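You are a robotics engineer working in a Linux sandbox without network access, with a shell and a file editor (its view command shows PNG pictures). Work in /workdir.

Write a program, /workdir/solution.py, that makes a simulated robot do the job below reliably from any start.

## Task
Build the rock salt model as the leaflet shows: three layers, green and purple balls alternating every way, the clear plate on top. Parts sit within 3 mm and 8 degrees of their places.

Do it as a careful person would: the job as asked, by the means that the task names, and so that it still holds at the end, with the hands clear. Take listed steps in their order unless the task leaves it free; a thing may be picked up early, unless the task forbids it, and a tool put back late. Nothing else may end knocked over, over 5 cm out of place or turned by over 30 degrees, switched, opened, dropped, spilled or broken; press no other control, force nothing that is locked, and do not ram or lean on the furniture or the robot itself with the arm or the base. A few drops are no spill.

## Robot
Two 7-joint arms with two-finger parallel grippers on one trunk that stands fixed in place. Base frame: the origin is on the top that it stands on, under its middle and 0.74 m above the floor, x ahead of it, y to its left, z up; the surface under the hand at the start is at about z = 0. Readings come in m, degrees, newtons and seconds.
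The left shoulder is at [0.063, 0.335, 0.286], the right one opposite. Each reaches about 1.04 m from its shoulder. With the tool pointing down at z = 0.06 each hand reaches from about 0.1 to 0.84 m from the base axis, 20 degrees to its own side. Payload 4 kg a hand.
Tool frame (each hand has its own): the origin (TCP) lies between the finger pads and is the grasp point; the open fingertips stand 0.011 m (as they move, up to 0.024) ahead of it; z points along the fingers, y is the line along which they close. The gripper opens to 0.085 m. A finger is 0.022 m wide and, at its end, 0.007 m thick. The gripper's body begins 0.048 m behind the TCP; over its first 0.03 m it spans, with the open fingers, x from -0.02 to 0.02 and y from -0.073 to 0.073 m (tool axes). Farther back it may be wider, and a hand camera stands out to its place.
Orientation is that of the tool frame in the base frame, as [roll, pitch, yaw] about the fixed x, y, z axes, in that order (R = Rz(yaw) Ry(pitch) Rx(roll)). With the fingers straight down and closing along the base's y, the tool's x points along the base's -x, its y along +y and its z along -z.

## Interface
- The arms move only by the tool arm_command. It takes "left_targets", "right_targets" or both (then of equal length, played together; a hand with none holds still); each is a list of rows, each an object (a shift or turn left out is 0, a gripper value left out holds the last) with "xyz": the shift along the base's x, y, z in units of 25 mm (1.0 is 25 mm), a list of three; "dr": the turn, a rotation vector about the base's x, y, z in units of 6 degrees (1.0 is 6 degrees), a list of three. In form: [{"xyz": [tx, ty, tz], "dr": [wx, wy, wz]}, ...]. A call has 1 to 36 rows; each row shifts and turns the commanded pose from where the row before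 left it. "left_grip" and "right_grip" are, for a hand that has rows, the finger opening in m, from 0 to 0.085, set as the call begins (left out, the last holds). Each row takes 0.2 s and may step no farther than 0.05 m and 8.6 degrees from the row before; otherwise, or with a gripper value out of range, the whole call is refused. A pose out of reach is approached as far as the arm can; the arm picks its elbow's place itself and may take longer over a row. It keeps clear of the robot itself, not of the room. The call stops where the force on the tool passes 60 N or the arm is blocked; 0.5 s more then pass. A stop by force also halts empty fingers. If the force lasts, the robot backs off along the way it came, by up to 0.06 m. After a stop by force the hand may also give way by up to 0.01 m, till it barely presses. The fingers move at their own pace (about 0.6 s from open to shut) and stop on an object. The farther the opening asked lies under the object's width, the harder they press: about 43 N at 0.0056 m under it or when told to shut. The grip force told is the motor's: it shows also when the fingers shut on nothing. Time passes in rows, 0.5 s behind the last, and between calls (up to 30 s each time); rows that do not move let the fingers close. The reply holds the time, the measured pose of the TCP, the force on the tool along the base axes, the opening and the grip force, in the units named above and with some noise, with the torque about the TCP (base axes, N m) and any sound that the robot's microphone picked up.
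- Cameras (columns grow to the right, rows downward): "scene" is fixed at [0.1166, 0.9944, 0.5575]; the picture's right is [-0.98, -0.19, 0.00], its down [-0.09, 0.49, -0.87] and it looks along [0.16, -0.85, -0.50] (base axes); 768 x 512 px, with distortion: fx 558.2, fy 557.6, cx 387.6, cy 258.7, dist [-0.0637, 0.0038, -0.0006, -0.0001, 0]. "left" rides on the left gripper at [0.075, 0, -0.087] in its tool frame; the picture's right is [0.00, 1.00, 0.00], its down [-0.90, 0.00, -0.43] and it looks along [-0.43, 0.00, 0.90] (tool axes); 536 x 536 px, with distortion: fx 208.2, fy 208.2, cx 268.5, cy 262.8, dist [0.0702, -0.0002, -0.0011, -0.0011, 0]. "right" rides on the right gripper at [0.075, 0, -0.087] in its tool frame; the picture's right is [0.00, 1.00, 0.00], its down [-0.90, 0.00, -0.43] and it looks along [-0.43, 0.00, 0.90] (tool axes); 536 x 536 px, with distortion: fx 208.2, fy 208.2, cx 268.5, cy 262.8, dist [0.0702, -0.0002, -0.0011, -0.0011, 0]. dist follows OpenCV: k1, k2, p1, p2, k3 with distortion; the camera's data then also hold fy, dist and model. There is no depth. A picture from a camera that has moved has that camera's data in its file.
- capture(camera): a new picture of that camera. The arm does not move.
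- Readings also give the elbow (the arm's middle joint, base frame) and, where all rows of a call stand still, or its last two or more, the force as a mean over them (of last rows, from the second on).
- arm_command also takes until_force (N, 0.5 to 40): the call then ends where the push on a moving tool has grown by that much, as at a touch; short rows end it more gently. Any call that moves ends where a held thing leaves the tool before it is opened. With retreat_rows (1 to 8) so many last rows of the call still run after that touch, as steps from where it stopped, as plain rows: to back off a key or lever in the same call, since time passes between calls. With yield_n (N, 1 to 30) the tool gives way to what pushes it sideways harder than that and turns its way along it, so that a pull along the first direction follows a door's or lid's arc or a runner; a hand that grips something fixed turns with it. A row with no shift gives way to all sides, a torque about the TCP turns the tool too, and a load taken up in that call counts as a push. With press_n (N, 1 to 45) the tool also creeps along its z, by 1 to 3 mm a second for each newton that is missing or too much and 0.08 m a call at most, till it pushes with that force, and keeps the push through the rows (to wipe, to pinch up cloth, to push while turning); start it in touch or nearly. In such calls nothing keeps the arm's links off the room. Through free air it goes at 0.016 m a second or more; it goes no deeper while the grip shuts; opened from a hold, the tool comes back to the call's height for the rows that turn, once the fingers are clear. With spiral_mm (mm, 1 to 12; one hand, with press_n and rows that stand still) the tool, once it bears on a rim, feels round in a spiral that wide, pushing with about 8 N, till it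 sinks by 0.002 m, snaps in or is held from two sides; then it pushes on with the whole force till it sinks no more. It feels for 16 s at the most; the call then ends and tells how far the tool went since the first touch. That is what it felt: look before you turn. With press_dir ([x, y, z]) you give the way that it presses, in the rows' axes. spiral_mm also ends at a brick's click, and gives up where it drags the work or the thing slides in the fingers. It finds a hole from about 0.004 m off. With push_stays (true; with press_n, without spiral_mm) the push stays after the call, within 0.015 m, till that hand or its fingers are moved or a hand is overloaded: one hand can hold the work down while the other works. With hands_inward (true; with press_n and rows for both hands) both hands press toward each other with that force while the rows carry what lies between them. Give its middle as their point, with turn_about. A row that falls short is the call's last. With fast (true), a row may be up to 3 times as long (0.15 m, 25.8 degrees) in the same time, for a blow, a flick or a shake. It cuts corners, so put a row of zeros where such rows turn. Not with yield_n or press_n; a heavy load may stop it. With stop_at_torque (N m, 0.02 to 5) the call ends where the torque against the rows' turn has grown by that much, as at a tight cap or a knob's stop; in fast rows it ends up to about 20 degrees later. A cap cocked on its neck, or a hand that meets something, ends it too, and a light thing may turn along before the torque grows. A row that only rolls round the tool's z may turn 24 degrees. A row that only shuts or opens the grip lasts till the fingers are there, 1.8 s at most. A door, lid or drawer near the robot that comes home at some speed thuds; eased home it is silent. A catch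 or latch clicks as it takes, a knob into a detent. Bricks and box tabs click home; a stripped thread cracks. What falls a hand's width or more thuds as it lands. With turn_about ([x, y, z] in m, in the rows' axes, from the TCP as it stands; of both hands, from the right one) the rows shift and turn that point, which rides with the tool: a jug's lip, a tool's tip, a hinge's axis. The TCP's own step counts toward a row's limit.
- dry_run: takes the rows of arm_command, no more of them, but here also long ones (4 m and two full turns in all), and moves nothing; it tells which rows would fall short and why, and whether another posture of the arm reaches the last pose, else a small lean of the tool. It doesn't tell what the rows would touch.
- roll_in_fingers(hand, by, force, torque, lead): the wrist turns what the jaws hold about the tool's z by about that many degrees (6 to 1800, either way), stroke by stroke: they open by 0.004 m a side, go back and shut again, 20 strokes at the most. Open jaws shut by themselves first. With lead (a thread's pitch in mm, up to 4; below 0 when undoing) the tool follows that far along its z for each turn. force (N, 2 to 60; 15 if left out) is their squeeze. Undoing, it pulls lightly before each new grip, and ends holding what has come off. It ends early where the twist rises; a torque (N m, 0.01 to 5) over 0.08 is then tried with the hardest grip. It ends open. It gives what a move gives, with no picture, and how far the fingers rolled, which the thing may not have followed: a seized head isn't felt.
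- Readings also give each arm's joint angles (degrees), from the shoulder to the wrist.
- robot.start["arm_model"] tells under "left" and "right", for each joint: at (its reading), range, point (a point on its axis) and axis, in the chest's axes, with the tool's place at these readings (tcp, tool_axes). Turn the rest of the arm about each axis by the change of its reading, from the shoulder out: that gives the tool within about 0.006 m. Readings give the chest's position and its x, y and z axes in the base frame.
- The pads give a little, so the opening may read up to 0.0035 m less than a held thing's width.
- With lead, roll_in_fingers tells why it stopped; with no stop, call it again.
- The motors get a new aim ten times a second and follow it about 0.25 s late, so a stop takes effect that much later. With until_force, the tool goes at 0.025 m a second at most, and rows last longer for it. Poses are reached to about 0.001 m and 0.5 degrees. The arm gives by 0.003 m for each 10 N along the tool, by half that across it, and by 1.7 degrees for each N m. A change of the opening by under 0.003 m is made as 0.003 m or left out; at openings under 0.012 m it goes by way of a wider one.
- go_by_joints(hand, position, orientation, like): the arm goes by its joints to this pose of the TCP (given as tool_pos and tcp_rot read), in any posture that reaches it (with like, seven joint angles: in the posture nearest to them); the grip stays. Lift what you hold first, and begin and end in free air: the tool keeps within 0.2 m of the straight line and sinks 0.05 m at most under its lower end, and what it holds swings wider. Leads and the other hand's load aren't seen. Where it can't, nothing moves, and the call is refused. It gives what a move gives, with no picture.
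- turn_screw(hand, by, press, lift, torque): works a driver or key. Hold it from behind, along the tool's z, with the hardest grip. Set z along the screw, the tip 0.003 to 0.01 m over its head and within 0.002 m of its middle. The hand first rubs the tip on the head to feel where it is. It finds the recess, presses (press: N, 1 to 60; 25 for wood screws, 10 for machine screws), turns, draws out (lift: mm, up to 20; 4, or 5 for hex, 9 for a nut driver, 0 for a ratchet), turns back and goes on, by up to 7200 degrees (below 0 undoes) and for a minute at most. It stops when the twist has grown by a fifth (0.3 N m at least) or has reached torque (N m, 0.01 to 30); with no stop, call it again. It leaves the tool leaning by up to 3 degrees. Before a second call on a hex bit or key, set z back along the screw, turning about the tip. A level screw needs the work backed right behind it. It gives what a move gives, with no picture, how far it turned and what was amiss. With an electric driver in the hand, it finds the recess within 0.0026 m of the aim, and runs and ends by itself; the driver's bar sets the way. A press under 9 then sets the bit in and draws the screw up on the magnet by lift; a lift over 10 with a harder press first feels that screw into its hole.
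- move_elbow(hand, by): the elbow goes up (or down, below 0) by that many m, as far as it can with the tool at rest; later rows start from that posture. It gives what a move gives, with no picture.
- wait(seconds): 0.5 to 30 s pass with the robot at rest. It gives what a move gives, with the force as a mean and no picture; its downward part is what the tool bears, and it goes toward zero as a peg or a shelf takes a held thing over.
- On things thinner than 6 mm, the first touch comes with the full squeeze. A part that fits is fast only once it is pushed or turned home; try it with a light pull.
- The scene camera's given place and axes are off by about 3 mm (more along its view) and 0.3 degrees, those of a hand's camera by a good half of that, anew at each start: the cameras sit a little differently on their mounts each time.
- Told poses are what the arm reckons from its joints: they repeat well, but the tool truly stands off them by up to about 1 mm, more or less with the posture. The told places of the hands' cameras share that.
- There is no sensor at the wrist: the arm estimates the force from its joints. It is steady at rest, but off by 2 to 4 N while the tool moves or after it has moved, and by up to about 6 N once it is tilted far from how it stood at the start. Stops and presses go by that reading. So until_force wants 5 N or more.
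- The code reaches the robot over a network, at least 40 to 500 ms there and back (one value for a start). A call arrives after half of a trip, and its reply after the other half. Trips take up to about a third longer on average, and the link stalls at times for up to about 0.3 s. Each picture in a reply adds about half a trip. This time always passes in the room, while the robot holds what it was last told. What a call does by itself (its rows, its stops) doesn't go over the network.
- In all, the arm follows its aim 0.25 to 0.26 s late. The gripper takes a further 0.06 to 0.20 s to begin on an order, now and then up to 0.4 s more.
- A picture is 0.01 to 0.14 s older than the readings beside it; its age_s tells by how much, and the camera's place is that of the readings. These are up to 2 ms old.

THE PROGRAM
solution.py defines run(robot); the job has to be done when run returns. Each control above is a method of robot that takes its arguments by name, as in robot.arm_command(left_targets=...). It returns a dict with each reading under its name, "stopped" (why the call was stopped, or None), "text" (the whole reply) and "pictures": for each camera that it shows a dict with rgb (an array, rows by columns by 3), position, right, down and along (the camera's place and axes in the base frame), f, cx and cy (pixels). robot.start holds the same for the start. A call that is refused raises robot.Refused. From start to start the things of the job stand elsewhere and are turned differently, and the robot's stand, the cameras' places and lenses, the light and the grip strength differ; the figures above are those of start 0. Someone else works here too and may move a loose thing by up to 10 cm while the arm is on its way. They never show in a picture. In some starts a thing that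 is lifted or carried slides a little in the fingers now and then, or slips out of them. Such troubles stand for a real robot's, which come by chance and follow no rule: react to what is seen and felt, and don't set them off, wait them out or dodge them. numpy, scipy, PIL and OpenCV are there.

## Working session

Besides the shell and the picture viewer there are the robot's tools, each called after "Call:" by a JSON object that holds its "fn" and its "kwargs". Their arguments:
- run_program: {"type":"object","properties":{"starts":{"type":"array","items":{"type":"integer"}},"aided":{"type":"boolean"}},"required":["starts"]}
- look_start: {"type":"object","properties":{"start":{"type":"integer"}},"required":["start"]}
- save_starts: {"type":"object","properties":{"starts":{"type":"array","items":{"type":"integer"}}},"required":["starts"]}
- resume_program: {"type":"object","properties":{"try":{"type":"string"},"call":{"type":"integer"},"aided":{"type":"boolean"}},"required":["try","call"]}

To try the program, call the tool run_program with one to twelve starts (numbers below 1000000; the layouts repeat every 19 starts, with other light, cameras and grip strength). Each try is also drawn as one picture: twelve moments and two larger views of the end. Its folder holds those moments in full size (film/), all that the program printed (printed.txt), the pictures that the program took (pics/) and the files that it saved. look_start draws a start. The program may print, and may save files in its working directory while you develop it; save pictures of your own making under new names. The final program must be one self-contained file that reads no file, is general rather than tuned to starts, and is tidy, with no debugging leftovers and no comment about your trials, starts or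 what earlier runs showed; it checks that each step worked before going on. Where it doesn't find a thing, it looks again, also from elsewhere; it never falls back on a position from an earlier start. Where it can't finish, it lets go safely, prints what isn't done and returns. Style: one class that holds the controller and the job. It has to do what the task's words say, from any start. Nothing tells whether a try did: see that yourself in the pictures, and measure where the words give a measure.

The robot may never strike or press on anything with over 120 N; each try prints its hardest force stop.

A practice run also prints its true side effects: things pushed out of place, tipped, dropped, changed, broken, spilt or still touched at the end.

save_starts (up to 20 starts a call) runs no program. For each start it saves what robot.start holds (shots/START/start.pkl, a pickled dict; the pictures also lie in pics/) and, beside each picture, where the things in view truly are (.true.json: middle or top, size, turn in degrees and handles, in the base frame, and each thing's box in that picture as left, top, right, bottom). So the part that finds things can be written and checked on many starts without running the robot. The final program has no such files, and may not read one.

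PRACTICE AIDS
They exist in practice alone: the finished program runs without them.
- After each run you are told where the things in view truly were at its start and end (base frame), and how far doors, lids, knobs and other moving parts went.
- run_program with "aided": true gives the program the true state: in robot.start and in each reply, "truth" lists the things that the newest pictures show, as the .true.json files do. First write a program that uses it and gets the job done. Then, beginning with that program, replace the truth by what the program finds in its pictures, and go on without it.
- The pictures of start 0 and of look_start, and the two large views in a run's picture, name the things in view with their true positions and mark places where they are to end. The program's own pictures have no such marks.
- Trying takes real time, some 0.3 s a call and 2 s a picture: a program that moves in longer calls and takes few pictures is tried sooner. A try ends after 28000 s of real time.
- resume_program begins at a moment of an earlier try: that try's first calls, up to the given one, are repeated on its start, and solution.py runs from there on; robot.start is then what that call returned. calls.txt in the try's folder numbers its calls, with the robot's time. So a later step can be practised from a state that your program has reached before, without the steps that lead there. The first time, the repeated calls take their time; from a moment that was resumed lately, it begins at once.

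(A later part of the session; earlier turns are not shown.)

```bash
    def forget(self, part):
        self.loose = [other for other in self.loose if other is not part]

    # ------------------------------------------------------------ plans

    def solids(self, without=None):
        capsules = self.robot_capsules()
        slabs = [(board, BOARD_HALF, BOARD_TOP) for board in self.boards]
        for board in self.boards:
            capsules += [(peg, peg + PEG_TOP * UP, 0.003) for peg in board.centre + PEGS @ spin(board.yaw).T]
        if self.base:
            slabs.append((self.base, BASE_HALF + 0.001, BASE_TOP))
            for rod, foot in enumerate(rod_feet(self.base)):
                capsules.append((foot, foot + (ROD_TOP - ROD_RADIUS) * UP, ROD_RADIUS))
                capsules += [(seat(self.base, rod, layer),) * 2 + (RADIUS[colour_at(rod, layer)],) for layer in range(self.stacks[rod])]
        for part in self.loose:
            if part is not without:
                capsules += part_capsules(part)
            elif part.kind == "plate":
                slabs.append((Bag(centre=part.centre, yaw=bearing(part.axes[:, 0])), PLATE_HALF, PLATE_THICK - 0.002))
        return Bag(capsules=capsules, slabs=slabs, leaflet=self.leaflet)

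    def robot_capsules(self):
        """The stand, the shoulders and the arm that is not at work."""
        capsules = [(np.zeros(3), 0.07 * UP, 0.055), (np.array([-0.035, 0, 0.1]), np.array([-0.135, 0, 0.7]), 0.03)]
        for hand, arm in self.arms.items():
            capsules += [(at_height(arm.shoulder, 0.0), arm.shoulder, 0.055), (arm.shoulder, arm.shoulder, 0.072)]
            if hand != self.hand and abs(self.pose(hand)[1]) > 0.5:
                pose = self.pose(hand)
                joints = [arm.shoulder, np.array(self.state[hand + "_elbow"]), drawn_back(pose, arm.links[2])[:3], pose[:3]]
                capsules += [(a, b, 0.07) for a, b in zip(joints, joints[1:])]
        return capsules

    def reluctance(self, point, headings):
        """The cost of trying again where, and how, it went wrong before."""
        return sum((0.15 + 0.5 * (np.abs(wrap(headings - heading)) < 25)) * (apart(point, place) < 0.02)
                   for place, heading in self.setbacks)

    def plan_grasp(self, part, like=None):
        point, axis = grip_point(part), part.axes[:, 2]
        standing = axis[2] > 0.8
        headings = np.arange(0.0, 360.0, 15.0) if standing else bearing(axis) + np.array([0.0, 180.0])
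        options = np.array([[*point, heading, lean, 0.0, depth, lean_cost + depth_cost] for heading in headings
                            for lean, lean_cost in (STANDING_LEANS if standing else LYING_LEANS).items()
                            for depth, depth_cost in DEPTHS.items()])
        if like:
            options = options[(np.abs(wrap(options[:, 3] - like.pose[3])) < (1 if standing else 25)) & (options[:, 4] == like.pose[4])]
            if not len(options):
                return None
        poses = drawn_back(options[:, :6], FINGER_AHEAD - options[:, 6:7])
        hovers = drawn_back(poses, HOVER)
        routes = np.stack([poses, drawn_back(poses, HOVER / 3), hovers, raised(hovers, 0.16), raised(hovers, TRANSIT),
                           shifted(poses, 0.02 * UP), shifted(poses, 0.07 * UP), raised(poses, TRANSIT)], 1)
        plans, working = [], self.hand
        for self.hand in [like.hand] if like else HANDS:
            here, arm = self.pose(), self.arms[self.hand]
            costs = (options[:, 7] + self.reluctance(point, poses[:, 3]) + 0.2 * np.abs(wrap(poses[:, 3] - here[3])) / 180
                     + 0.3 * apart(point, here[:3]) + 0.3 * (self.hand != working) + (apart(self.base.centre, arm.shoulder) > 0.68))
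            best, cost = cheapest(arm, routes, costs, gripper_spheres(2 * RADIUS[part.kind] + GAP), self.solids(without=part))
            if best is not None:
                plans.append(Bag(part=part, hand=self.hand, pose=poses[best], cost=cost))
        self.hand = working
        return min(plans, key=lambda plan: plan.cost, default=None)

    def placing(self, points, axes):
        """Tool poses that bring the part in the hand to those points with those axes."""
        turns = axes @ self.held.axes.T
        return pose_of(points - turns @ self.held.centre, turns)

    def plan_install(self, like=None):
        kind, base = self.held.kind, self.base
        if angle_between(self.held.axes[:, 2], -UP) > 15:
            return None
        if kind == "plate":
            options = [(None, turn, at_height(base.centre, PLATE_SEAT + 0.0003), 0.0) for turn in range(0, 360, 90)]
        else:
            low = LOWEST - self.held.centre[2]
            options = [(rod, turn, np.maximum(seat(base, rod, self.stacks[rod]) + 0.001 * UP, [-1, -1, low]),
                        0.5 * abs(wrap(turn - 45 - 90 * rod)) / 180) for rod in self.open_rods(kind) for turn in range(0, 360, 15)]
        options = [option for option in options if not like or option[:2] == (like.rod, like.turn)]
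        rods, turns, points, costs = zip(*options)
        poses = self.placing(np.array(points), spin(base.yaw + np.array(turns)))
        rise = ROD_TOP + 0.015 + (0.0 if kind == "plate" else SLEEVE_HALF) - np.array(points)[:, 2:]
        routes = np.stack([shifted(poses, k * rise * UP) for k in (0, 0.3, 0.6, 1)], 1)
        best, _ = cheapest(self.arms[self.hand], routes, np.array(costs), gripper_spheres(2 * RADIUS[kind] + GAP), self.solids())
        return None if best is None else Bag(kind=kind, rod=rods[best], turn=turns[best], pose=poses[best], over=routes[best, -1])

    def plan_put_down(self, like=None):
        kind, solids = self.held.kind, self.solids()
        spots = np.array([like.spot] if like else [[x, y, 0.0] for x in np.arange(0.18, 0.45, 0.03) for y in np.arange(-0.45, 0.46, 0.03)])
        room = distances(spots + 0.012 * UP, solids) - (0.06 if kind == "plate" else 0.035)
        reach = np.array([apart(spots, arm.shoulder) for arm in self.arms.values()])
        usable = (room > 0) & (reach.min(0) > 0.18) & (np.abs(reach - 0.45) < 0.18).any(0)
        rests = {"plate": [(np.eye(3), 0.0, 0.0)]}.get(kind, [(np.eye(3), SLEEVE_HALF, 0.0), (part_axes(level(0.0), level(90.0)), RADIUS[kind], 3.0)])
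        options = [(spot, yaw, k, cost + 12 * max(0.035 - free, 0)) for spot, free in zip(spots[usable], room[usable])
                   for yaw in ([like.yaw] if like else np.arange(0.0, 360.0, 20.0))
                   for k, (_, _, cost) in enumerate(rests) if not like or k == like.rest]
        if not options:
            return None
        spots, yaws, ways, costs = map(np.array, zip(*options))
        axes, heights = (np.array([rest[k] for rest in rests])[ways] for k in (0, 1))
        poses = self.placing(spots + (heights[:, None] - 0.0005) * UP, spin(yaws) @ axes)
        away = drawn_back(poses, 0.04)
        routes = np.stack([poses, shifted(poses, 0.03 * UP), shifted(poses, 0.09 * UP), raised(poses, TRANSIT), away, raised(away, TRANSIT)], 1)
        costs = costs + self.reluctance(spots, poses[:, 3]) + 0.5 * apart(spots, self.pose()[:3]) + 0.2 * np.abs(wrap(poses[:, 3] - self.pose()[3])) / 180
        best, _ = cheapest(self.arms[self.hand], routes, costs, gripper_spheres(2 * RADIUS[kind] + GAP), solids)
        return None if best is None else Bag(spot=spots[best], yaw=yaws[best], rest=ways[best], pose=poses[best])

    def plan_travel(self, goal):
        """The shortest way to a pose high over the table that the arm can follow without touching anything."""
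        arm, here, solids = self.arms[self.hand], self.pose(), self.solids()
        twist = self.state[self.hand + "_joint angles"][6] * arm.twist_sign
        carried = np.vstack([gripper_spheres(self.width()), *([part_spheres(self.held)] if self.held else [])])
        best = None, np.inf
        for z in (0.0, 0.27, HIGH) if self.leaflet and self.base else (HIGH,):
            for turns in (-360, 0, 360):
                end = make_pose(goal[:3], here[3] + wrap(goal[3] - here[3]) + turns, *goal[4:])
                a, b = raised(here, z), raised(end, z)
                for middle in (line(a, b), swing(arm, a, b)):
                    path = np.vstack([line(here, a)[:-1] if a[2] > here[2] else middle[:0], middle, line(b, end)[1:] if b[2] > end[2] else middle[:0]])
                    limb = posture(arm, path)
                    if abs(np.unwrap(limb.twist[::-1], period=360)[-1] - twist) > 180:
                        continue
                    centres, radii = limb_spheres(arm, path, carried)
                    gaps, slack = (distances(centres, solids) - radii).min(1), ease(limb)
                    cost = (len(path) + 2e4 * max(min(0.012, gaps[0], gaps[-1]) - gaps.min(), 0)
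                            + 5 * max(min(0, slack[0], slack[-1]) - slack.min(), 0))
                    if cost < best[1]:
                        best = path, cost
        return best[0]

    # ------------------------------------------------------------ seeing

    def look(self):
        picture = self.robot.capture(camera=self.hand)["pictures"][self.hand]
        near = mounted(make_view(picture, self.pose(), self.width()), self.mounts.get(self.hand, np.zeros(6)))
        held = [(a, b, radius + 0.003) for a, b, radius in part_capsules(self.carried())] if self.held else []
        view = hiding(near, self.robot_capsules() + held)
        view.hand, view.near = self.hand, near
        if self.leaflet:
            paint(view, view.clear, leaflet_face(self.leaflet), 0)
        return view

    def survey(self, tour):
        """Looks the whole table over with both hands, and builds the model of it anew."""
        self.leaflet, views = None, []
        for hand in sorted(HANDS, key=lambda hand: hand != self.hand):
            self.take_over(hand)
            for station in tour:
                self.travel(self.station(*station), grip=WIDE)
                views.append(self.look())
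        self.leaflet = next(iter(spot_leaflet(views)), None)
        for view in views if self.leaflet else ():
            paint(view, view.clear, leaflet_face(self.leaflet), 0)
        self.boards, self.loose = [], []
        if not (self.take_stock(views, AREA) and self.leaflet):
            self.loose = []
            return
        for hand in sorted(HANDS, key=lambda hand: hand != self.hand):
            if hand not in self.mounts and not self.stacks.any():
                self.take_over(hand)
                self.calibrate([view for view in views if view.hand == hand])
        self.unsure = False

    def calibrate(self, views):
        """Finds how the camera sits on the hand, from pictures of the base taken from several sides."""
        shoulder = self.arms[self.hand].shoulder
        for _ in range(2):
            azimuth, reach = bearing(self.base.centre - shoulder), apart(self.base.centre, shoulder)
            above = at_height(shoulder + level(azimuth) * np.clip(reach, 0.25, 0.62), TRANSIT)
            for turn in (-120.0, 0.0, 120.0):
                self.travel(make_pose(above, azimuth + SIDE[self.hand] * turn))
                views.append(self.look())
            self.locate_base(views[-1:], around(self.base.centre, 0.2))
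            agreeing = [view for view in views if (base := fit_base(view, self.base, self.stacks)) and apart(base.centre, self.base.centre) < 0.012]
            if len(agreeing) >= 4:
                self.mounts[self.hand] = fit_mount(agreeing, self.base).x[3:]
                return

    def locate_base(self, views, area):
        """Measures the base where it was, or else seeks it in that area; tells whether it was seen."""
        def guesses():
            yield from [self.base] if self.base else []
            for place in spot_bases(views, area):
                yaw = self.base.yaw if self.base else place.yaw
                for turn in sorted(wrap(place.yaw - yaw + 90.0 * np.arange(4)), key=abs)[:2]:
                    yield Bag(centre=place.centre, yaw=yaw + turn)

        for guess in guesses():
            for view in sorted(views, key=lambda view: -np.mean([exposure(view, foot) for foot in rod_feet(guess)]))[:2]:
                base = fit_base(view, guess, self.stacks)
                if base:
                    self.base = base
                    self.loose = [part for part in self.loose if apart(rod_feet(base), part.centre).min() > 0.015]
                    return True
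        return False

    def search_base(self):
        """Looks for the base from higher up, towards several sides."""
        here = self.pose()
        azimuth = bearing(here[:3] - self.arms[self.hand].shoulder)
        for turn in (0.0, 120.0, -120.0):
            self.travel(make_pose(at_height(here, HIGH), azimuth + turn))
            if self.locate_base([self.look()], AREA):
                return True
        return False

    def take_stock(self, views, area):
        """Brings the model up to date inside that area; tells whether the base was seen."""
        def best_view(point):
            return max(views, key=lambda view: exposure(view, point))

        base_seen = self.locate_base(views, area)
        for place in spot_boards(views, area):
            others = [board for board in self.boards if apart(board.centre, place.centre) > 0.105]
            board = fit_board(best_view(place.centre), place)
            if board or len(others) == len(self.boards):
                self.boards = others + [board or place]
        if self.base:
            rods = [(foot + BASE_TOP * UP, foot + top * UP, radius) for foot in rod_feet(self.base)
                    for top, radius in ((BASE_TOP, DOT_RADIUS + 0.004), (ROD_TOP, 0.005))]
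            views = [hiding(view, rods + stack_capsules(self.base, self.stacks)) for view in views]
        for kind in RADIUS:
            places = spot_plates(views, area) if kind == "plate" else spot_balls(views, kind, area)
            for part in [part for part in self.loose if part.kind == kind]:
                view = best_view(part.centre)
                seen_at = on_ray(view, part.centre, PLATE_THICK if kind == "plate" else SLEEVE_HALF)
                others = [place for place in places if apart(place.centre, seen_at) > 0.01]
                in_sight = exposure(view, part.centre) > 0.7 and (np.abs(part.centre[:2] - area.mean(0)) < np.ptp(area, axis=0) / 2 - 0.04).all()
                if len(others) == len(places) and in_sight and not self.measure(part, [view]):
                    self.forget(part)
                places = others
            for place in places:
                z = self.support(place.centre) if kind == "plate" else SLEEVE_HALF
                part = Bag(kind=kind, centre=at_height(place.centre, z), axes=spin(place.yaw))
                if self.measure(part, [best_view(part.centre)]):
                    self.loose = [other for other in self.loose if other.kind != kind or apart(other.centre, part.centre) > 0.018] + [part]
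        return base_seen

    def support(self, point):
        """The height of the surface under a point."""
        return max([top for slab, half, top in self.solids().slabs
                    if (np.abs((point - slab.centre) @ spin(slab.yaw))[:2] < half).all()], default=0.0)

    def measure(self, part, views):
        """Places a loose part by pictures, of which the last is the closest; tells whether it is there."""
        view = views[-1]
        if part.kind == "plate":
            fit = fit_plate([view], part.centre, part.axes, [0.005, 0.005, 1e-5, 0.01, 0.01, 8], (7, 4, 2))
            if fit.share < 0.45 or fit.count < 30:
                return False
            part.centre, part.axes = fit.centre, fit.axes
            return True
        fit = fit_sphere([view], part.kind, part.centre, [0.008] * 3, (7, 3))
        if fit.share < 0.5 or fit.count < 10:
            return False
        axis = fit_axis(view, part.kind, fit.centre, UP, 90.0)
        if axis[2] > 0.8:
            axis = UP
        height = SLEEVE_HALF if axis is UP else RADIUS[part.kind]
        z = fit_sphere(views, part.kind, fit.centre, [0.008] * 3, (4, 2), axis).centre[2]
        centre = min((on_ray(view, fit.centre, floor + height) for floor in (0.0, BOARD_TOP, BASE_TOP)),
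                     key=lambda centre: ((centre[2] - z) / 0.006) ** 2 + 4 * (abs(self.support(centre) + height - centre[2]) > 0.001))
        part.centre = fit_sphere(views[-2:], part.kind, centre, [0.003, 0.003, 1e-5], (2,), axis).centre
        part.axes = part_axes(axis, level(bearing(axis) + 90.0))
        return True

    def measure_held(self, view):
        """Sees whether the part has slid or turned between the fingers."""
        part, view = self.carried(), view.near
        if part.kind == "plate":
            fit = fit_plate([view], part.centre, part.axes, [0.002, 0.002, 0.003, 3, 3, 3], (9, 4, 2))
        else:
            fit = fit_sphere([view], part.kind, part.centre, [0.003] * 3, (10, 5, 2))
        if fit.share < 0.4:
            return
        # Distance is seen less well than direction, so a change in it counts only along with one in direction.
        sight, shift = unit(part.centre - view.origin), fit.centre - part.centre
        aside = shift - sight * dot(shift, sight)
        part.centre = part.centre + aside + sight * np.clip(dot(shift, sight), *np.linalg.norm(aside) * np.array([-1.4, 1.4]))
        if part.kind == "plate":
            part.axes = fit.axes
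        else:
            axis = fit_axis(view, part.kind, fit.centre, part.axes[:, 2], 45.0)
            if angle_between(axis, part.axes[:, 2]) > 3:
                part.axes = part_axes(axis, part.axes[:, 1])
        self.hold(part)

    def shows_plate(self, view):
        seat_centre = at_height(self.base.centre, PLATE_SEAT)
        fit = fit_plate([view], seat_centre, spin(self.base.yaw), [0.002, 0.002, 0.002, 2, 2, 2], (6, 3, 2))
        return bool(fit.share > 0.35 and np.linalg.norm(fit.centre - seat_centre) < 0.006)

    # ------------------------------------------------------------ moving

    def pose(self, hand=None):
        hand = hand or self.hand
        axes = Rotation.from_euler("xyz", self.state[hand + "_tcp_rot"], degrees=True).as_matrix()
        return pose_of(np.array(self.state[hand + "_tool_pos"]), axes)

    def width(self):
        return self.state[self.hand + "_width"]

    def station(self, x, y, z, heading):
        return make_pose([x, y * SIDE[self.hand], z], heading * SIDE[self.hand])

    def follow(self, path, grip=None, still=0, careful=False):
        """Plays a path, then that many rows at rest; tells whether the hand got to its end."""
        turns = Rotation.from_matrix(tool_axes(path))
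        shifts, spins = np.diff(path[:, :3], axis=0) / 0.025, (turns[1:] * turns[:-1].inv()).as_rotvec(degrees=True) / 6
        rows = [{"xyz": shift.tolist(), "dr": turn.tolist()} for shift, turn in zip(shifts, spins)]
        rows += [{"xyz": [0.0, 0.0, 0.0]}] * still
        options = {"until_force": TOUCH} if careful else {}
        if grip is not None:
            options[self.hand + "_grip"] = float(grip)
        for first in range(0, len(rows), 36):
            self.state = self.robot.arm_command(**{self.hand + "_targets": rows[first:first + 36]}, **options)
            distance, angle = pose_gap(self.pose(), path[min(first + 36, len(path) - 1)])
            if self.state["stopped"] or distance > 0.01 or angle > 5:
                return False
        return True

    def go(self, goal, step=0.035, **options):
        here = self.pose()
        return self.follow(line(here, make_pose(goal[:3], here[3] + wrap(goal[3] - here[3]), *goal[4:]), step), **options)

    def align(self, goal):
        """Takes out what is left between the measured pose and the goal."""
        for _ in range(3):
            distance, angle = pose_gap(self.pose(), goal)
            if distance > 0.0004 or angle > 0.6:
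                self.go(goal, still=1)

    def travel(self, goal, grip=None):
        for _ in range(2):
            if self.follow(self.plan_travel(goal), grip=grip, still=2):
                return True
            if self.held and not self.holding():
                return False
        return False

    def withdraw(self):
        """Takes the open hand back the way it came, and up."""
        if self.pose()[2] < TRANSIT - 0.03:
            self.go(drawn_back(self.pose(), 0.04), step=0.012)
        self.go(raised(self.pose(), TRANSIT))

    def park(self):
        self.travel(self.station(*PARK), grip=None if self.held else WIDE)

    def take_over(self, hand):
        """Makes that hand the one at work, with the other out of its way."""
        if self.hand not in (None, hand):
            self.park()
        self.hand = hand

    def set_grip(self, opening):
        self.follow(np.array([self.pose()] * 2), grip=opening, still=3)

    def release(self):
        if self.held:
            self.set_grip(2 * RADIUS[self.held.kind] + GAP)
        self.held = None

    def hold(self, part):
        pose = self.pose()
        axes = tool_axes(pose).T
        self.held = Bag(kind=part.kind, centre=axes @ (part.centre - pose[:3]), axes=axes @ part.axes)
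        if part.kind != "plate":
            axis = self.held.axes[:, 2]
            self.held.axes = part_axes(axis * np.sign(dot(axis, [0.6, 0.0, -0.8])), [0.0, -1.0, 0.0])

    def carried(self):
        """The part in the hand, in the base frame."""
        pose = self.pose()
        axes = tool_axes(pose)
        return Bag(kind=self.held.kind, centre=pose[:3] + axes @ self.held.centre, axes=axes @ self.held.axes)

    def holding(self):
        """Whether the part is still between the fingers; if it is gone, the table wants looking over."""
        if self.held and (abs(self.width() - 2 * RADIUS[self.held.kind] + 0.001) > 0.004 or "left the" in (self.state["stopped"] or "")):
            print(f"{self.held.kind}: not held")
            self.release()
            self.unsure = True
        return bool(self.held)


def run(robot):
    RockSaltBuilder(robot).run()
E
cat > dev/debug.py <<'E'


# ---- development logging
import builtins, pickle, time as _time, traceback
_f = open("log.txt", "w")
np.set_printoptions(suppress=True, linewidth=250, precision=4)
def log(*a): builtins.print(*a, file=_f, flush=True)
def print(*a): log("SAY", *a); ("in place" not in str(a) or "not" in str(a)) and builtins.print(*a)
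def _fmt(v):
    if isinstance(v, Bag): return "{" + " ".join(f"{k}={_fmt(x)}" for k, x in vars(v).items() if k in ("kind","hand","pose","cost","rod","turn","centre","yaw","rest","part")) + (" ax=%s"%np.round(v.axes[:,2],2) if hasattr(v,"kind") and hasattr(v,"axes") else "") + "}"
    if isinstance(v, np.ndarray): return "[" + " ".join("%.4f" % x if abs(x) < 1 else "%.1f" % x for x in v.ravel()[:9]) + "]"
    if isinstance(v, float): return "%.3f" % v
    return str(v)
class _Robot:
    def __init__(s, r): s.r = r; s.start = r.start; s.Refused = r.Refused; s.calls = 0; s.n = 0
    def __getattr__(s, k):
        def f(**a):
            s.calls += 1; o = getattr(s.r, k)(**a)
            if k == "capture":
                b = s.b; s.n += 1; h = a["camera"]; pic = dict(o["pictures"][h]); rgb = pic.pop("rgb")
                cv2.imwrite(f"c{s.n:03d}.png", rgb[..., ::-1])
                pickle.dump(dict(pic=pic, hand=h, tag=[x.name for x in traceback.extract_stack()][-3], truth=o.get("truth"), state={k: v for k, v in b.state.items() if k not in ("pictures", "truth")},
                                 world={k: getattr(b, k) for k in ("mounts","held","leaflet","base","boards","loose","stacks","hand")}), open(f"c{s.n:03d}.pkl", "wb"))
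                s.truth = o.get("truth"); log(f"  #{s.calls} pic {s.n}")
            return o
        return f
class Debug(RockSaltBuilder):
    def follow(s, path, grip=None, still=0, careful=False):
        ok = super().follow(path, grip, still, careful); o = s.state; h = s.hand
        e = s.pose() - path[-1]; e[3] = wrap(e[3]); q = posture(s.arms[h], path[-1])
        log(f"  #{s.robot.calls} t{o['t']:.0f}", h[0], "c" if careful else "m", len(path) - 1, _fmt(path[-1]), "err", np.round(e[:3] * 1000, 1), np.round(e[3:], 1), "F", o[h + "_force"], "w", o[h + "_width"],
            "J", np.round(o[h + "_joint angles"]).astype(int), "de %.2f" % np.linalg.norm(o[h + "_elbow"] - q.elbow), "" if ok else "FAIL " + str(o["stopped"])[:150])
        return ok
def _wrap(name, after):
    base = getattr(RockSaltBuilder, name)
    def f(s, *a, **k):
        r = base(s, *a, **k); after(s, r, *a, **k); return r
    setattr(Debug, name, f)
def _true(s, part):
    T = [t for t in getattr(s.robot, "truth", None) or [] if part.kind in t["name"]]
    if not T: return ""
    t = min(T, key=lambda t: np.linalg.norm(t["centre"] - part.centre)); return "true-est %s tilt %s" % (np.round((t["centre"] - part.centre) * 1000, 1), t["tilt"])
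_caller = lambda: traceback.extract_stack()[-4].name
_wrap("measure", lambda s, r, p, v: (_caller() == "pick" or not r) and log("measure", r, _fmt(p), _true(s, p)))
_wrap("measure_held", lambda s, r, v: log("held", _fmt(s.held), _true(s, s.carried())))
_wrap("hold", lambda s, r, p: _caller() == "pick" and log("hold", _fmt(s.held)))
_wrap("locate_base", lambda s, r, v, a: log("base", r, _fmt(s.base)))
_wrap("survey", lambda s, r, t: log("SURVEY", _fmt(s.leaflet), _fmt(s.base), *map(_fmt, s.boards), "\n   ", "\n    ".join(map(_fmt, s.loose)), "\n", s.mounts))
_wrap("plan_install", lambda s, r, like=None: (not like or not r) and log("plan_install", _fmt(r)))
_wrap("plan_put_down", lambda s, r, like=None: log("plan_put_down", _fmt(r)))
_wrap("give_way", lambda s, r, p: log("GIVE WAY"))
_wrap("thread", lambda s, r, p, n: log("thread" if r else "MISS", n))
_pick = RockSaltBuilder.pick
Debug.pick = lambda s, plan: (log("PICK", _fmt(plan), s.stacks), _pick(s, plan))[1]
_more = shows_more
def shows_more(*a):
    r = _more(*a); log("shows_more %.2f" % r); return r
def run(robot):
    r = _Robot(robot); r.b = Debug(r)
    try: r.b.run()
    except Exception: log(traceback.format_exc()); raise
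    log("END calls", r.calls, "pics", r.n, "cpu %.0f" % _time.process_time())
E
cat > build.sh <<'E'
#!/bin/sh
cd /workdir; cat src/[a-z]_*.py > solution.py; [ "$1" = d ] && cat dev/debug.py >> solution.py; python -m pyflakes solution.py 2>/dev/null; python -c "import ast;ast.parse(open('solution.py').read())"; wc -l solution.py
E
chmod +x build.sh; ./build.sh d
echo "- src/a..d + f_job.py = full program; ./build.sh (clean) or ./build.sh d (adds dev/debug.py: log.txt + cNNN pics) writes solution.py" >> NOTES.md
cat > dev/t2.py <<'E'
# offline: survey perception + grasp plans on the recorded surveys
exec(open('/workdir/dev/t1.py').read()); exec(open('/workdir/src/f_job.py').read())
for r in RUNS:
    st=pickle.load(open('/workdir/shots/%s/start.pkl'%r.split('start')[1],'rb'))
    b=RockSaltBuilder(Bag(start=st)); views=[]; t0=time.time()
    for d in shots(r,'survey'):
        b.hand=d['hand']; b.state=d['state']; b.robot.capture=lambda camera: {'pictures':{camera:d['pic']}}
        views.append(b.look())
    b.leaflet=spot_leaflet(views)[0]
    for v in views: paint(v,v.clear,leaflet_face(b.leaflet),0)
    ok=b.take_stock(views,AREA); av=[Bag(d=d) for d in shots(r,'')]
    L=r[4:]+' base %s boards %d %.0fs '%(ok,len(b.boards),time.time()-t0); t0=time.time()
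    for p in b.loose:
        T=truth(av,p.kind); t=min(T,key=lambda t:apart(p.centre,np.array(t['centre']))) if T else dict(centre=[0,0,0],tilt=0)
        e=p.centre-t['centre']+(0.014*UP if p.kind=='plate' else 0); pl=b.plan_grasp(p)
        L+=' %s%.0f%s'%(p.kind[:2],1000*np.linalg.norm(e),'' if (p.axes[2,2]<.8)==(t['tilt']>20) else '!')+(':none' if not pl else ':%s%d/%.1f'%(pl.hand[0],pl.pose[4],pl.cost) if pl.cost>1 else '')
    print(L,len(b.loose),'%.0fs'%(time.time()-t0))
E
python dev/t2.py
```

```text
1423 solution.py
start1 base True boards 2 7s  gr2 gr3 gr3 gr4 gr3 gr2 pu3:r-26/3.3 pu1 pu1 pu2 pu3 pu1 pl3:r-28/1.9 13 1s
start0 base True boards 2 7s  gr2:l-10/2.1 gr2 gr2 gr1:l-20/1.7 gr1 gr3 pu2 pu2 pu2 pu2 pu2 pu2 pl2 pl325:l-20/1.8 pl276:r-20/1.6 15 4s
start10 base True boards 2 7s  gr1 gr4:r-20/1.7 gr1 gr2 gr2 gr0:r-10/1.2 pu1 pu1 pu2:r-28/1.7 pu1 pu4:r28/1.5 pu1 pl2 13 1s
start11 base True boards 2 7s  gr4 gr1 gr1 gr4 gr4 gr3:r28/1.8 pu1 pu1 pu3 pu3 pu1 pu3:r10/1.4 pl3 pl524:none 14 2s
start12 base True boards 2 7s  gr2:r10/1.1 gr2 gr1 gr2 gr6 gr3 pu7 pu2 pu3:r20/1.4 pu7 pu1 pu3 pl5 13 1s
start13 base True boards 2 6s  gr2 gr3:r-26/2.6 gr2 gr3 gr3 gr2 pu3 pu3 pu3:r0/1.0 pu3 pu3 pu5:r-20/1.4 pl3 13 1s
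start15 base True boards 2 6s  gr1 gr2 gr3 gr2 gr2 gr2 pu2:l-10/1.4 pu2:l-10/2.0 pu1:l-28/1.7 pu1 pu2 pu3 pl3:r-10/1.3 13 1s
start16 base True boards 2 7s  gr1 gr2 gr1 gr4 gr13:r-10/1.9 gr12 pu2 pu1 pu3 pu0 pu1 pu2 pl5:r-20/1.9 13 1s
start18 base True boards 2 6s  gr3 gr1 gr3 gr2 gr2 gr1 pu2:r-28/1.6 pu3 pu3:r10/1.2 pu1 pu3:r10/1.1 pu3 pl2:r-10/1.5 13 1s
start2 base True boards 2 6s  gr2 gr13:r10/1.8 gr1 gr2 gr2 gr3 pu2 pu2 pu2 pu4:l0/1.3 pu2 pu1 pl4 13 1s
start3 base True boards 2 7s  gr2:r-26/2.7 gr1 gr1 gr4 gr4 gr5 pu3 pu1 pu1 pu6:r20/2.0 pu3 pu5 pl3:r-10/1.4 pl439:none 14 2s
start5 base True boards 2 7s  gr1 gr1 gr0:r-28/1.6 gr1 gr1:l-20/1.7 gr13 gr477!:r-26/2.6 pu1 pu1 pu1:l-10/1.4 pu3 pu1 pu1 pl2 14 1s
start9 base True boards 2 7s  gr2 gr2 gr3:r10/1.1 gr2 gr2 gr2 pu1 pu12 pu2 pu1 pu1 pu2 pl2 13 1s
```

Call:
{"fn": "run_program", "kwargs": {"starts": [2,3], "aided": true}}

```text
start 2: the program ran to its end; ended at 8030 s after 5920 calls; force stops 0; side effects: chloride is still touched; picture: runs/007_start2/film.png
truly, at the start (base frame, m): lattice base middle [0.447, -0.004, 0.083], turned 101.0 degrees; green chloride ball middle [0.347, -0.159, 0.034], turned -9.0 degrees; purple sodium ball middle [0.223, 0.061, 0.022], turned -91.0 degrees; green chloride ball middle [0.23, -0.249, 0.022], turned 130.0 degrees; purple sodium ball middle [0.28, -0.187, 0.022], turned 38.0 degrees; purple sodium ball middle [0.233, -0.183, 0.022], turned -141.0 degrees; green chloride ball middle [0.433, -0.21, 0.022], turned 54.0 degrees; purple sodium ball middle [0.397, 0.319, 0.022], turned -36.0 degrees; green chloride ball middle [0.465, 0.171, 0.022], turned 61.0 degrees; green chloride ball middle [0.399, 0.118, 0.022], turned 68.0 degrees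; purple sodium ball middle [0.34, -0.058, 0.022], turned -94.0 degrees; green chloride ball middle [0.261, 0.291, 0.034], turned -56.0 degrees; purple sodium ball middle [0.426, 0.245, 0.022], turned -68.0 degrees; top plate middle [0.4, -0.337, 0.014], turned 38.0 degrees; peg board middle [0.302, 0.269, 0.014], turned -123.0 degrees; leaflet middle [0.686, -0.015, 0.133], turned -90.0 degrees
truly, at the end (base frame, m): lattice base middle [0.446, -0.005, 0.083], turned 101.0 degrees; green chloride ball middle [0.42, 0.013, 0.042], turned -10.0 degrees; purple sodium ball middle [0.42, 0.013, 0.086], turned -54.0 degrees; green chloride ball middle [0.428, -0.031, 0.086], turned 44.0 degrees; purple sodium ball middle [0.28, -0.187, 0.022], turned 38.0 degrees; purple sodium ball middle [0.464, 0.021, 0.042], turned 62.0 degrees; green chloride ball middle [0.375, 0.533, 0.016], turned -81.0 degrees; purple sodium ball middle [0.397, 0.319, 0.022], turned -36.0 degrees; green chloride ball middle [0.389, 0.56, 0.331], turned -94.0 degrees; green chloride ball middle [0.471, -0.022, 0.042], turned -17.0 degrees; purple sodium ball middle [0.428, -0.03, 0.042], turned 72.0 degrees; green chloride ball middle [0.256, 0.066, 0.016], turned 128.0 degrees; purple sodium ball middle [0.471, -0.023, 0.086], turned 108.0 degrees; top plate middle [0.4, -0.337, 0.014], turned 38.0 degrees
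green: not held
green: not held
green: not held
green: not held
Not done: 5 balls and the top plate are not on the rods.

start 3: the program ran to its end; ended at 855 s after 399 calls; force stops 0; side effects: none; picture: runs/007_start3/film.png
truly, at the start (base frame, m): lattice base middle [0.359, 0.066, 0.083], turned 173.0 degrees; green chloride ball middle [0.207, -0.075, 0.022], turned 110.0 degrees; purple sodium ball middle [0.221, -0.212, 0.022], turned -11.0 degrees; green chloride ball middle [0.196, -0.131, 0.022], turned 6.0 degrees; purple sodium ball middle [0.394, -0.152, 0.022], turned 60.0 degrees; purple sodium ball middle [0.182, -0.204, 0.022], turned -112.0 degrees; green chloride ball middle [0.333, -0.047, 0.015], turned 1.0 degrees; purple sodium ball middle [0.389, 0.395, 0.022], turned 57.0 degrees; green chloride ball middle [0.38, 0.207, 0.022], turned -90.0 degrees; green chloride ball middle [0.228, 0.103, 0.022], turned -29.0 degrees; purple sodium ball middle [0.288, 0.39, 0.022], turned 1.0 degrees; green chloride ball middle [0.169, 0.115, 0.022], turned -173.0 degrees; purple sodium ball middle [0.17, 0.049, 0.022], turned 95.0 degrees; top plate middle [0.304, -0.381, 0.014], turned 64.0 degrees; leaflet middle [0.576, 0.142, 0.133], turned -83.0 degrees; peg board middle [0.302, -0.163, 0.014], turned -89.0 degrees
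truly, at the end (base frame, m): lattice base middle [0.359, 0.066, 0.083], turned 173.0 degrees; green chloride ball middle [0.334, 0.046, 0.13], turned -76.0 degrees; purple sodium ball middle [0.383, 0.086, 0.086], turned -174.0 degrees; green chloride ball middle [0.339, 0.091, 0.086], turned -72.0 degrees; purple sodium ball middle [0.34, 0.09, 0.042], turned -129.0 degrees; purple sodium ball middle [0.334, 0.046, 0.086], turned 141.0 degrees; green chloride ball middle [0.384, 0.086, 0.13], turned 45.0 degrees; purple sodium ball middle [0.378, 0.041, 0.13], turned 143.0 degrees; green chloride ball middle [0.334, 0.046, 0.042], turned -84.0 degrees; green chloride ball middle [0.383, 0.085, 0.042], turned 74.0 degrees; purple sodium ball middle [0.339, 0.09, 0.13], turned 139.0 degrees; green chloride ball middle [0.378, 0.041, 0.086], turned 4.0 degrees; purple sodium ball middle [0.377, 0.042, 0.042], turned -38.0 degrees; top plate middle [0.358, 0.067, 0.165], turned 174.0 degrees; collection rack middle [0.355, -0.855, 0.042], turned -90.0 degrees; peg board middle [0.295, 0.29, 0.014], turned -90.0 degrees
The model is built.
```

```bash
cd /workdir; tail -1 runs/007_start3/log.txt; tail -1 runs/007_start2/log.txt; grep -n "SAY\|MISS\|GIVE\|FAIL" runs/007_start2/log.txt | cut -c1-60 | head -30; sed -n '/^PICK/,$p' runs/007_start2/log.txt | head -32 | cut -c1-220
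```

```text
END calls 399 pics 102 cpu 40
END calls 5920 pics 1017 cpu 378
88:SAY purple: in place
124:SAY purple: in place
137:GIVE WAY
178:SAY green: in place
213:SAY green: in place
242:  #149 t280 l c 23 [0.4322 -0.0309 0.1239 -123.7 -3.4 -0
252:SAY green: in place
281:  #175 t320 l c 24 [0.4705 0.0229 0.1240 55.6 0.2000 -0.
283:MISS [0. 0. 0.]
291:  #182 t327 l c 24 [0.4706 0.0229 0.1240 55.5 0.2000 -0.
293:MISS [0. 0. 0.]
301:  #189 t336 l c 24 [0.4722 0.0254 0.1240 55.5 0.2000 -0.
303:MISS [0.0017 0.0025 0.    ]
309:  #194 t342 l c 24 [0.4692 0.0209 0.1240 55.4 0.2000 -0.
311:MISS [-0.0017 -0.0025  0.    ]
319:  #201 t350 l c 24 [0.4685 0.0253 0.1240 55.4 0.2000 -0.
321:MISS [-0.0025  0.0017  0.    ]
329:  #208 t358 l c 24 [0.4735 0.0219 0.1240 55.6 0.2000 -0.
331:MISS [ 0.0025 -0.0017  0.    ]
378:  #237 t400 l c 23 [0.4709 0.0232 0.1240 55.5 0.3000 -0.
380:MISS [0. 0. 0.]
388:  #244 t408 l c 23 [0.4708 0.0231 0.1240 55.5 0.3000 -0.
390:MISS [0. 0. 0.]
398:  #251 t417 l c 23 [0.4729 0.0259 0.1240 55.6 0.3000 -0.
400:MISS [0.0017 0.0025 0.    ]
407:  #257 t424 l c 23 [0.4694 0.0212 0.1240 55.5 0.3000 -0.
409:MISS [-0.0017 -0.0025  0.    ]
417:  #264 t432 l c 24 [0.4689 0.0256 0.1240 55.6 0.3000 -0.
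419:MISS [-0.0025  0.0017  0.    ]
427:  #271 t440 l c 24 [0.4737 0.0221 0.1240 55.7 0.3000 -0.
PICK {part={kind=purple centre=[0.3413 -0.0561 0.0220] ax=[0. 0. 1.]} hand=left pose=[0.3413 -0.0561 0.0340 75.0 0.0000 0.0000] cost=0.046} [0 0 0 0]
  #29 t90 l m 4 [0.3413 -0.0561 0.2300 75.0 0.0000 0.0000] err [ 0.2 -0.   0.6] [ 0.2 -0.1  0.1] F [-1.0, 0.5, 0.5] w 0.0329 J [  72   28   28   87  -14   68 -117] de 0.05 
  #30 pic 13
base True {centre=[0.4481 -0.0047 0.0000] yaw=100.706}
measure False {kind=plate centre=[0.2453 -0.2141 0.0000] ax=[0. 0. 1.]} true-est [ 154.7 -122.9   14. ] tilt 0
measure False {kind=plate centre=[0.4273 -0.0581 0.0200] ax=[0. 0. 1.]} true-est [ -27.3 -278.9   -6. ] tilt 0
measure True {kind=purple centre=[0.3408 -0.0594 0.0220] ax=[0. 0. 1.]} true-est [-0.8  1.4  0. ] tilt 0
  #31 t93 l m 4 [0.3408 -0.0594 0.0990 75.0 0.0000 0.0000] err [-0.1  0.4 -0.1] [ 0.1  0.1 -0.2] F [-1.1, 0.3, -0.3] w 0.0329 J [  70   38   25   97  -20   49 -112] de 0.07 
  #32 pic 14
measure True {kind=purple centre=[0.3406 -0.0594 0.0220] ax=[0. 0. 1.]} true-est [-0.6  1.4  0. ] tilt 0
  #33 t94 l m 1 [0.3406 -0.0594 0.0990 75.0 0.0000 0.0000] err [-0.5 -0.7  0.2] [ 0.1  0.1 -0.2] F [-1.5, -0.3, -0.3] w 0.0329 J [  70   38   25   97  -20   49 -112] de 0.07 
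  #34 t98 l c 14 [0.3406 -0.0594 0.0340 75.0 0.0000 0.0000] err [ 0.  -0.5 -0.7] [-0.4  0.1  0.3] F [-0.6, 0.4, 1.7] w 0.0329 J [  68   45   22   99  -24   41 -108] de 0.07 
  #35 pic 15
measure True {kind=purple centre=[0.3408 -0.0594 0.0220] ax=[0. 0. 1.]} true-est [-0.8  1.4  0. ] tilt 0
  #36 t99 l m 1 [0.3408 -0.0594 0.0340 75.0 0.0000 0.0000] err [0.1 0.3 0.2] [ 0.1 -0.4  0.3] F [-1.2, 0.1, 0.8] w 0.0329 J [  68   44   22  100  -24   40 -108] de 0.06 
  #37 t101 l m 1 [0.3409 -0.0591 0.0342 75.1 -0.4000 0.3000] err [ 0.1  0.  -0.2] [0. 0. 0.] F [-1.2, -0.1, 0.8] w 0.0213 J [  68   44   22  100  -24   40 -108] de 0.06 
hold {kind=purple centre=[-0.0002 -0.0001 0.0120] ax=[-0.01 -0.01 -1.  ]}
  #38 t102 l m 3 [0.3410 -0.0591 0.0540 75.1 -0.4000 0.3000] err [-0.2 -0.4  0.2] [0. 0. 0.] F [-1.2, 0.6, -0.6] w 0.0213 J [  68   42   23   99  -23   43 -109] de 0.07 
  #39 t104 l m 6 [0.3408 -0.0595 0.2300 75.1 -0.4000 0.3000] err [-0.2  0.1  0.4] [ 0.   0.3 -0.2] F [-0.3, -0.1, 0.3] w 0.0213 J [  72   28   29   87  -14   69 -117] de 0.06 
plan_install {kind=purple rod=1 turn=135 pose=[0.4303 -0.0306 0.1240 -124.3 -0.4000 0.3000]}
  #40 t111 l m 29 [0.4303 -0.0306 0.2150 -124.3 -0.4000 0.3000] err [ 0.3  0.1 -0.1] [-0.1 -0.2  0.2] F [-0.2, 0.1, 1.1] w 0.0206 J [ 34  34 -18  79  12  68  71] de 0.05 
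  #41 pic 16
held {kind=purple centre=[0.0013 0.0004 0.0164] ax=[-0.01 -0.01 -1.  ]} true-est [-0.7  0.3 -1.5] tilt 0
base True {centre=[0.4482 -0.0043 0.0000] yaw=100.538}
  #42 t113 l m 1 [0.4315 -0.0292 0.2194 -124.5 -0.4000 0.3000] err [ 0.1 -0.1 -0.1] [ 0.1  0.  -0.3] F [-0.1, 0.1, 0.4] w 0.0206 J [ 33  34 -19  78  11  70  72] de 0.05 
  #43 pic 17
held {kind=purple centre=[0.0013 0.0003 0.0167] ax=[-0.01 -0.01 -1.  ]} true-est [-0.7  0.1 -1.5] tilt 1
base True {centre=[0.4482 -0.0043 0.0000] yaw=100.698}
  #44 t114 l m 1 [0.4315 -0.0292 0.2198 -124.3 -0.4000 0.3000] err [ 0.  -0.1  0.9] [-0.1  0.  -0.3] F [-0.2, 0.3, 0.5] w 0.0206 J [ 33  34 -19  78  11  70  72] de 0.05 
  #45 t115 l m 1 [0.4315 -0.0292 0.2198 -124.3 -0.4000 0.3000] err [-0.1  0.1 -0.6] [-0.1 -0.2  0.2] F [-1.3, 0.8, 0.9] w 0.0206 J [ 33  33 -18  79  12  69  71] de 0.05 
  #46 t116 l m 1 [0.4315 -0.0292 0.2198 -124.3 -0.4000 0.3000] err [-0.1  0.2 -0.6] [-0.1  0.3  0.4] F [-0.3, -0.4, -0.6] w 0.0206 J [ 33  33 -19  79  11  69  72] de 0.05 
  #47 t122 l c 24 [0.4315 -0.0292 0.1240 -124.3 -0.4000 0.3000] err [-0.4  0.3 -0.1] [-0.1  0.  -0.3] F [-1.8, -0.5, 0.6] w 0.0206 J [ 34  40 -17  87  14  56  69] de 0.06 
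```

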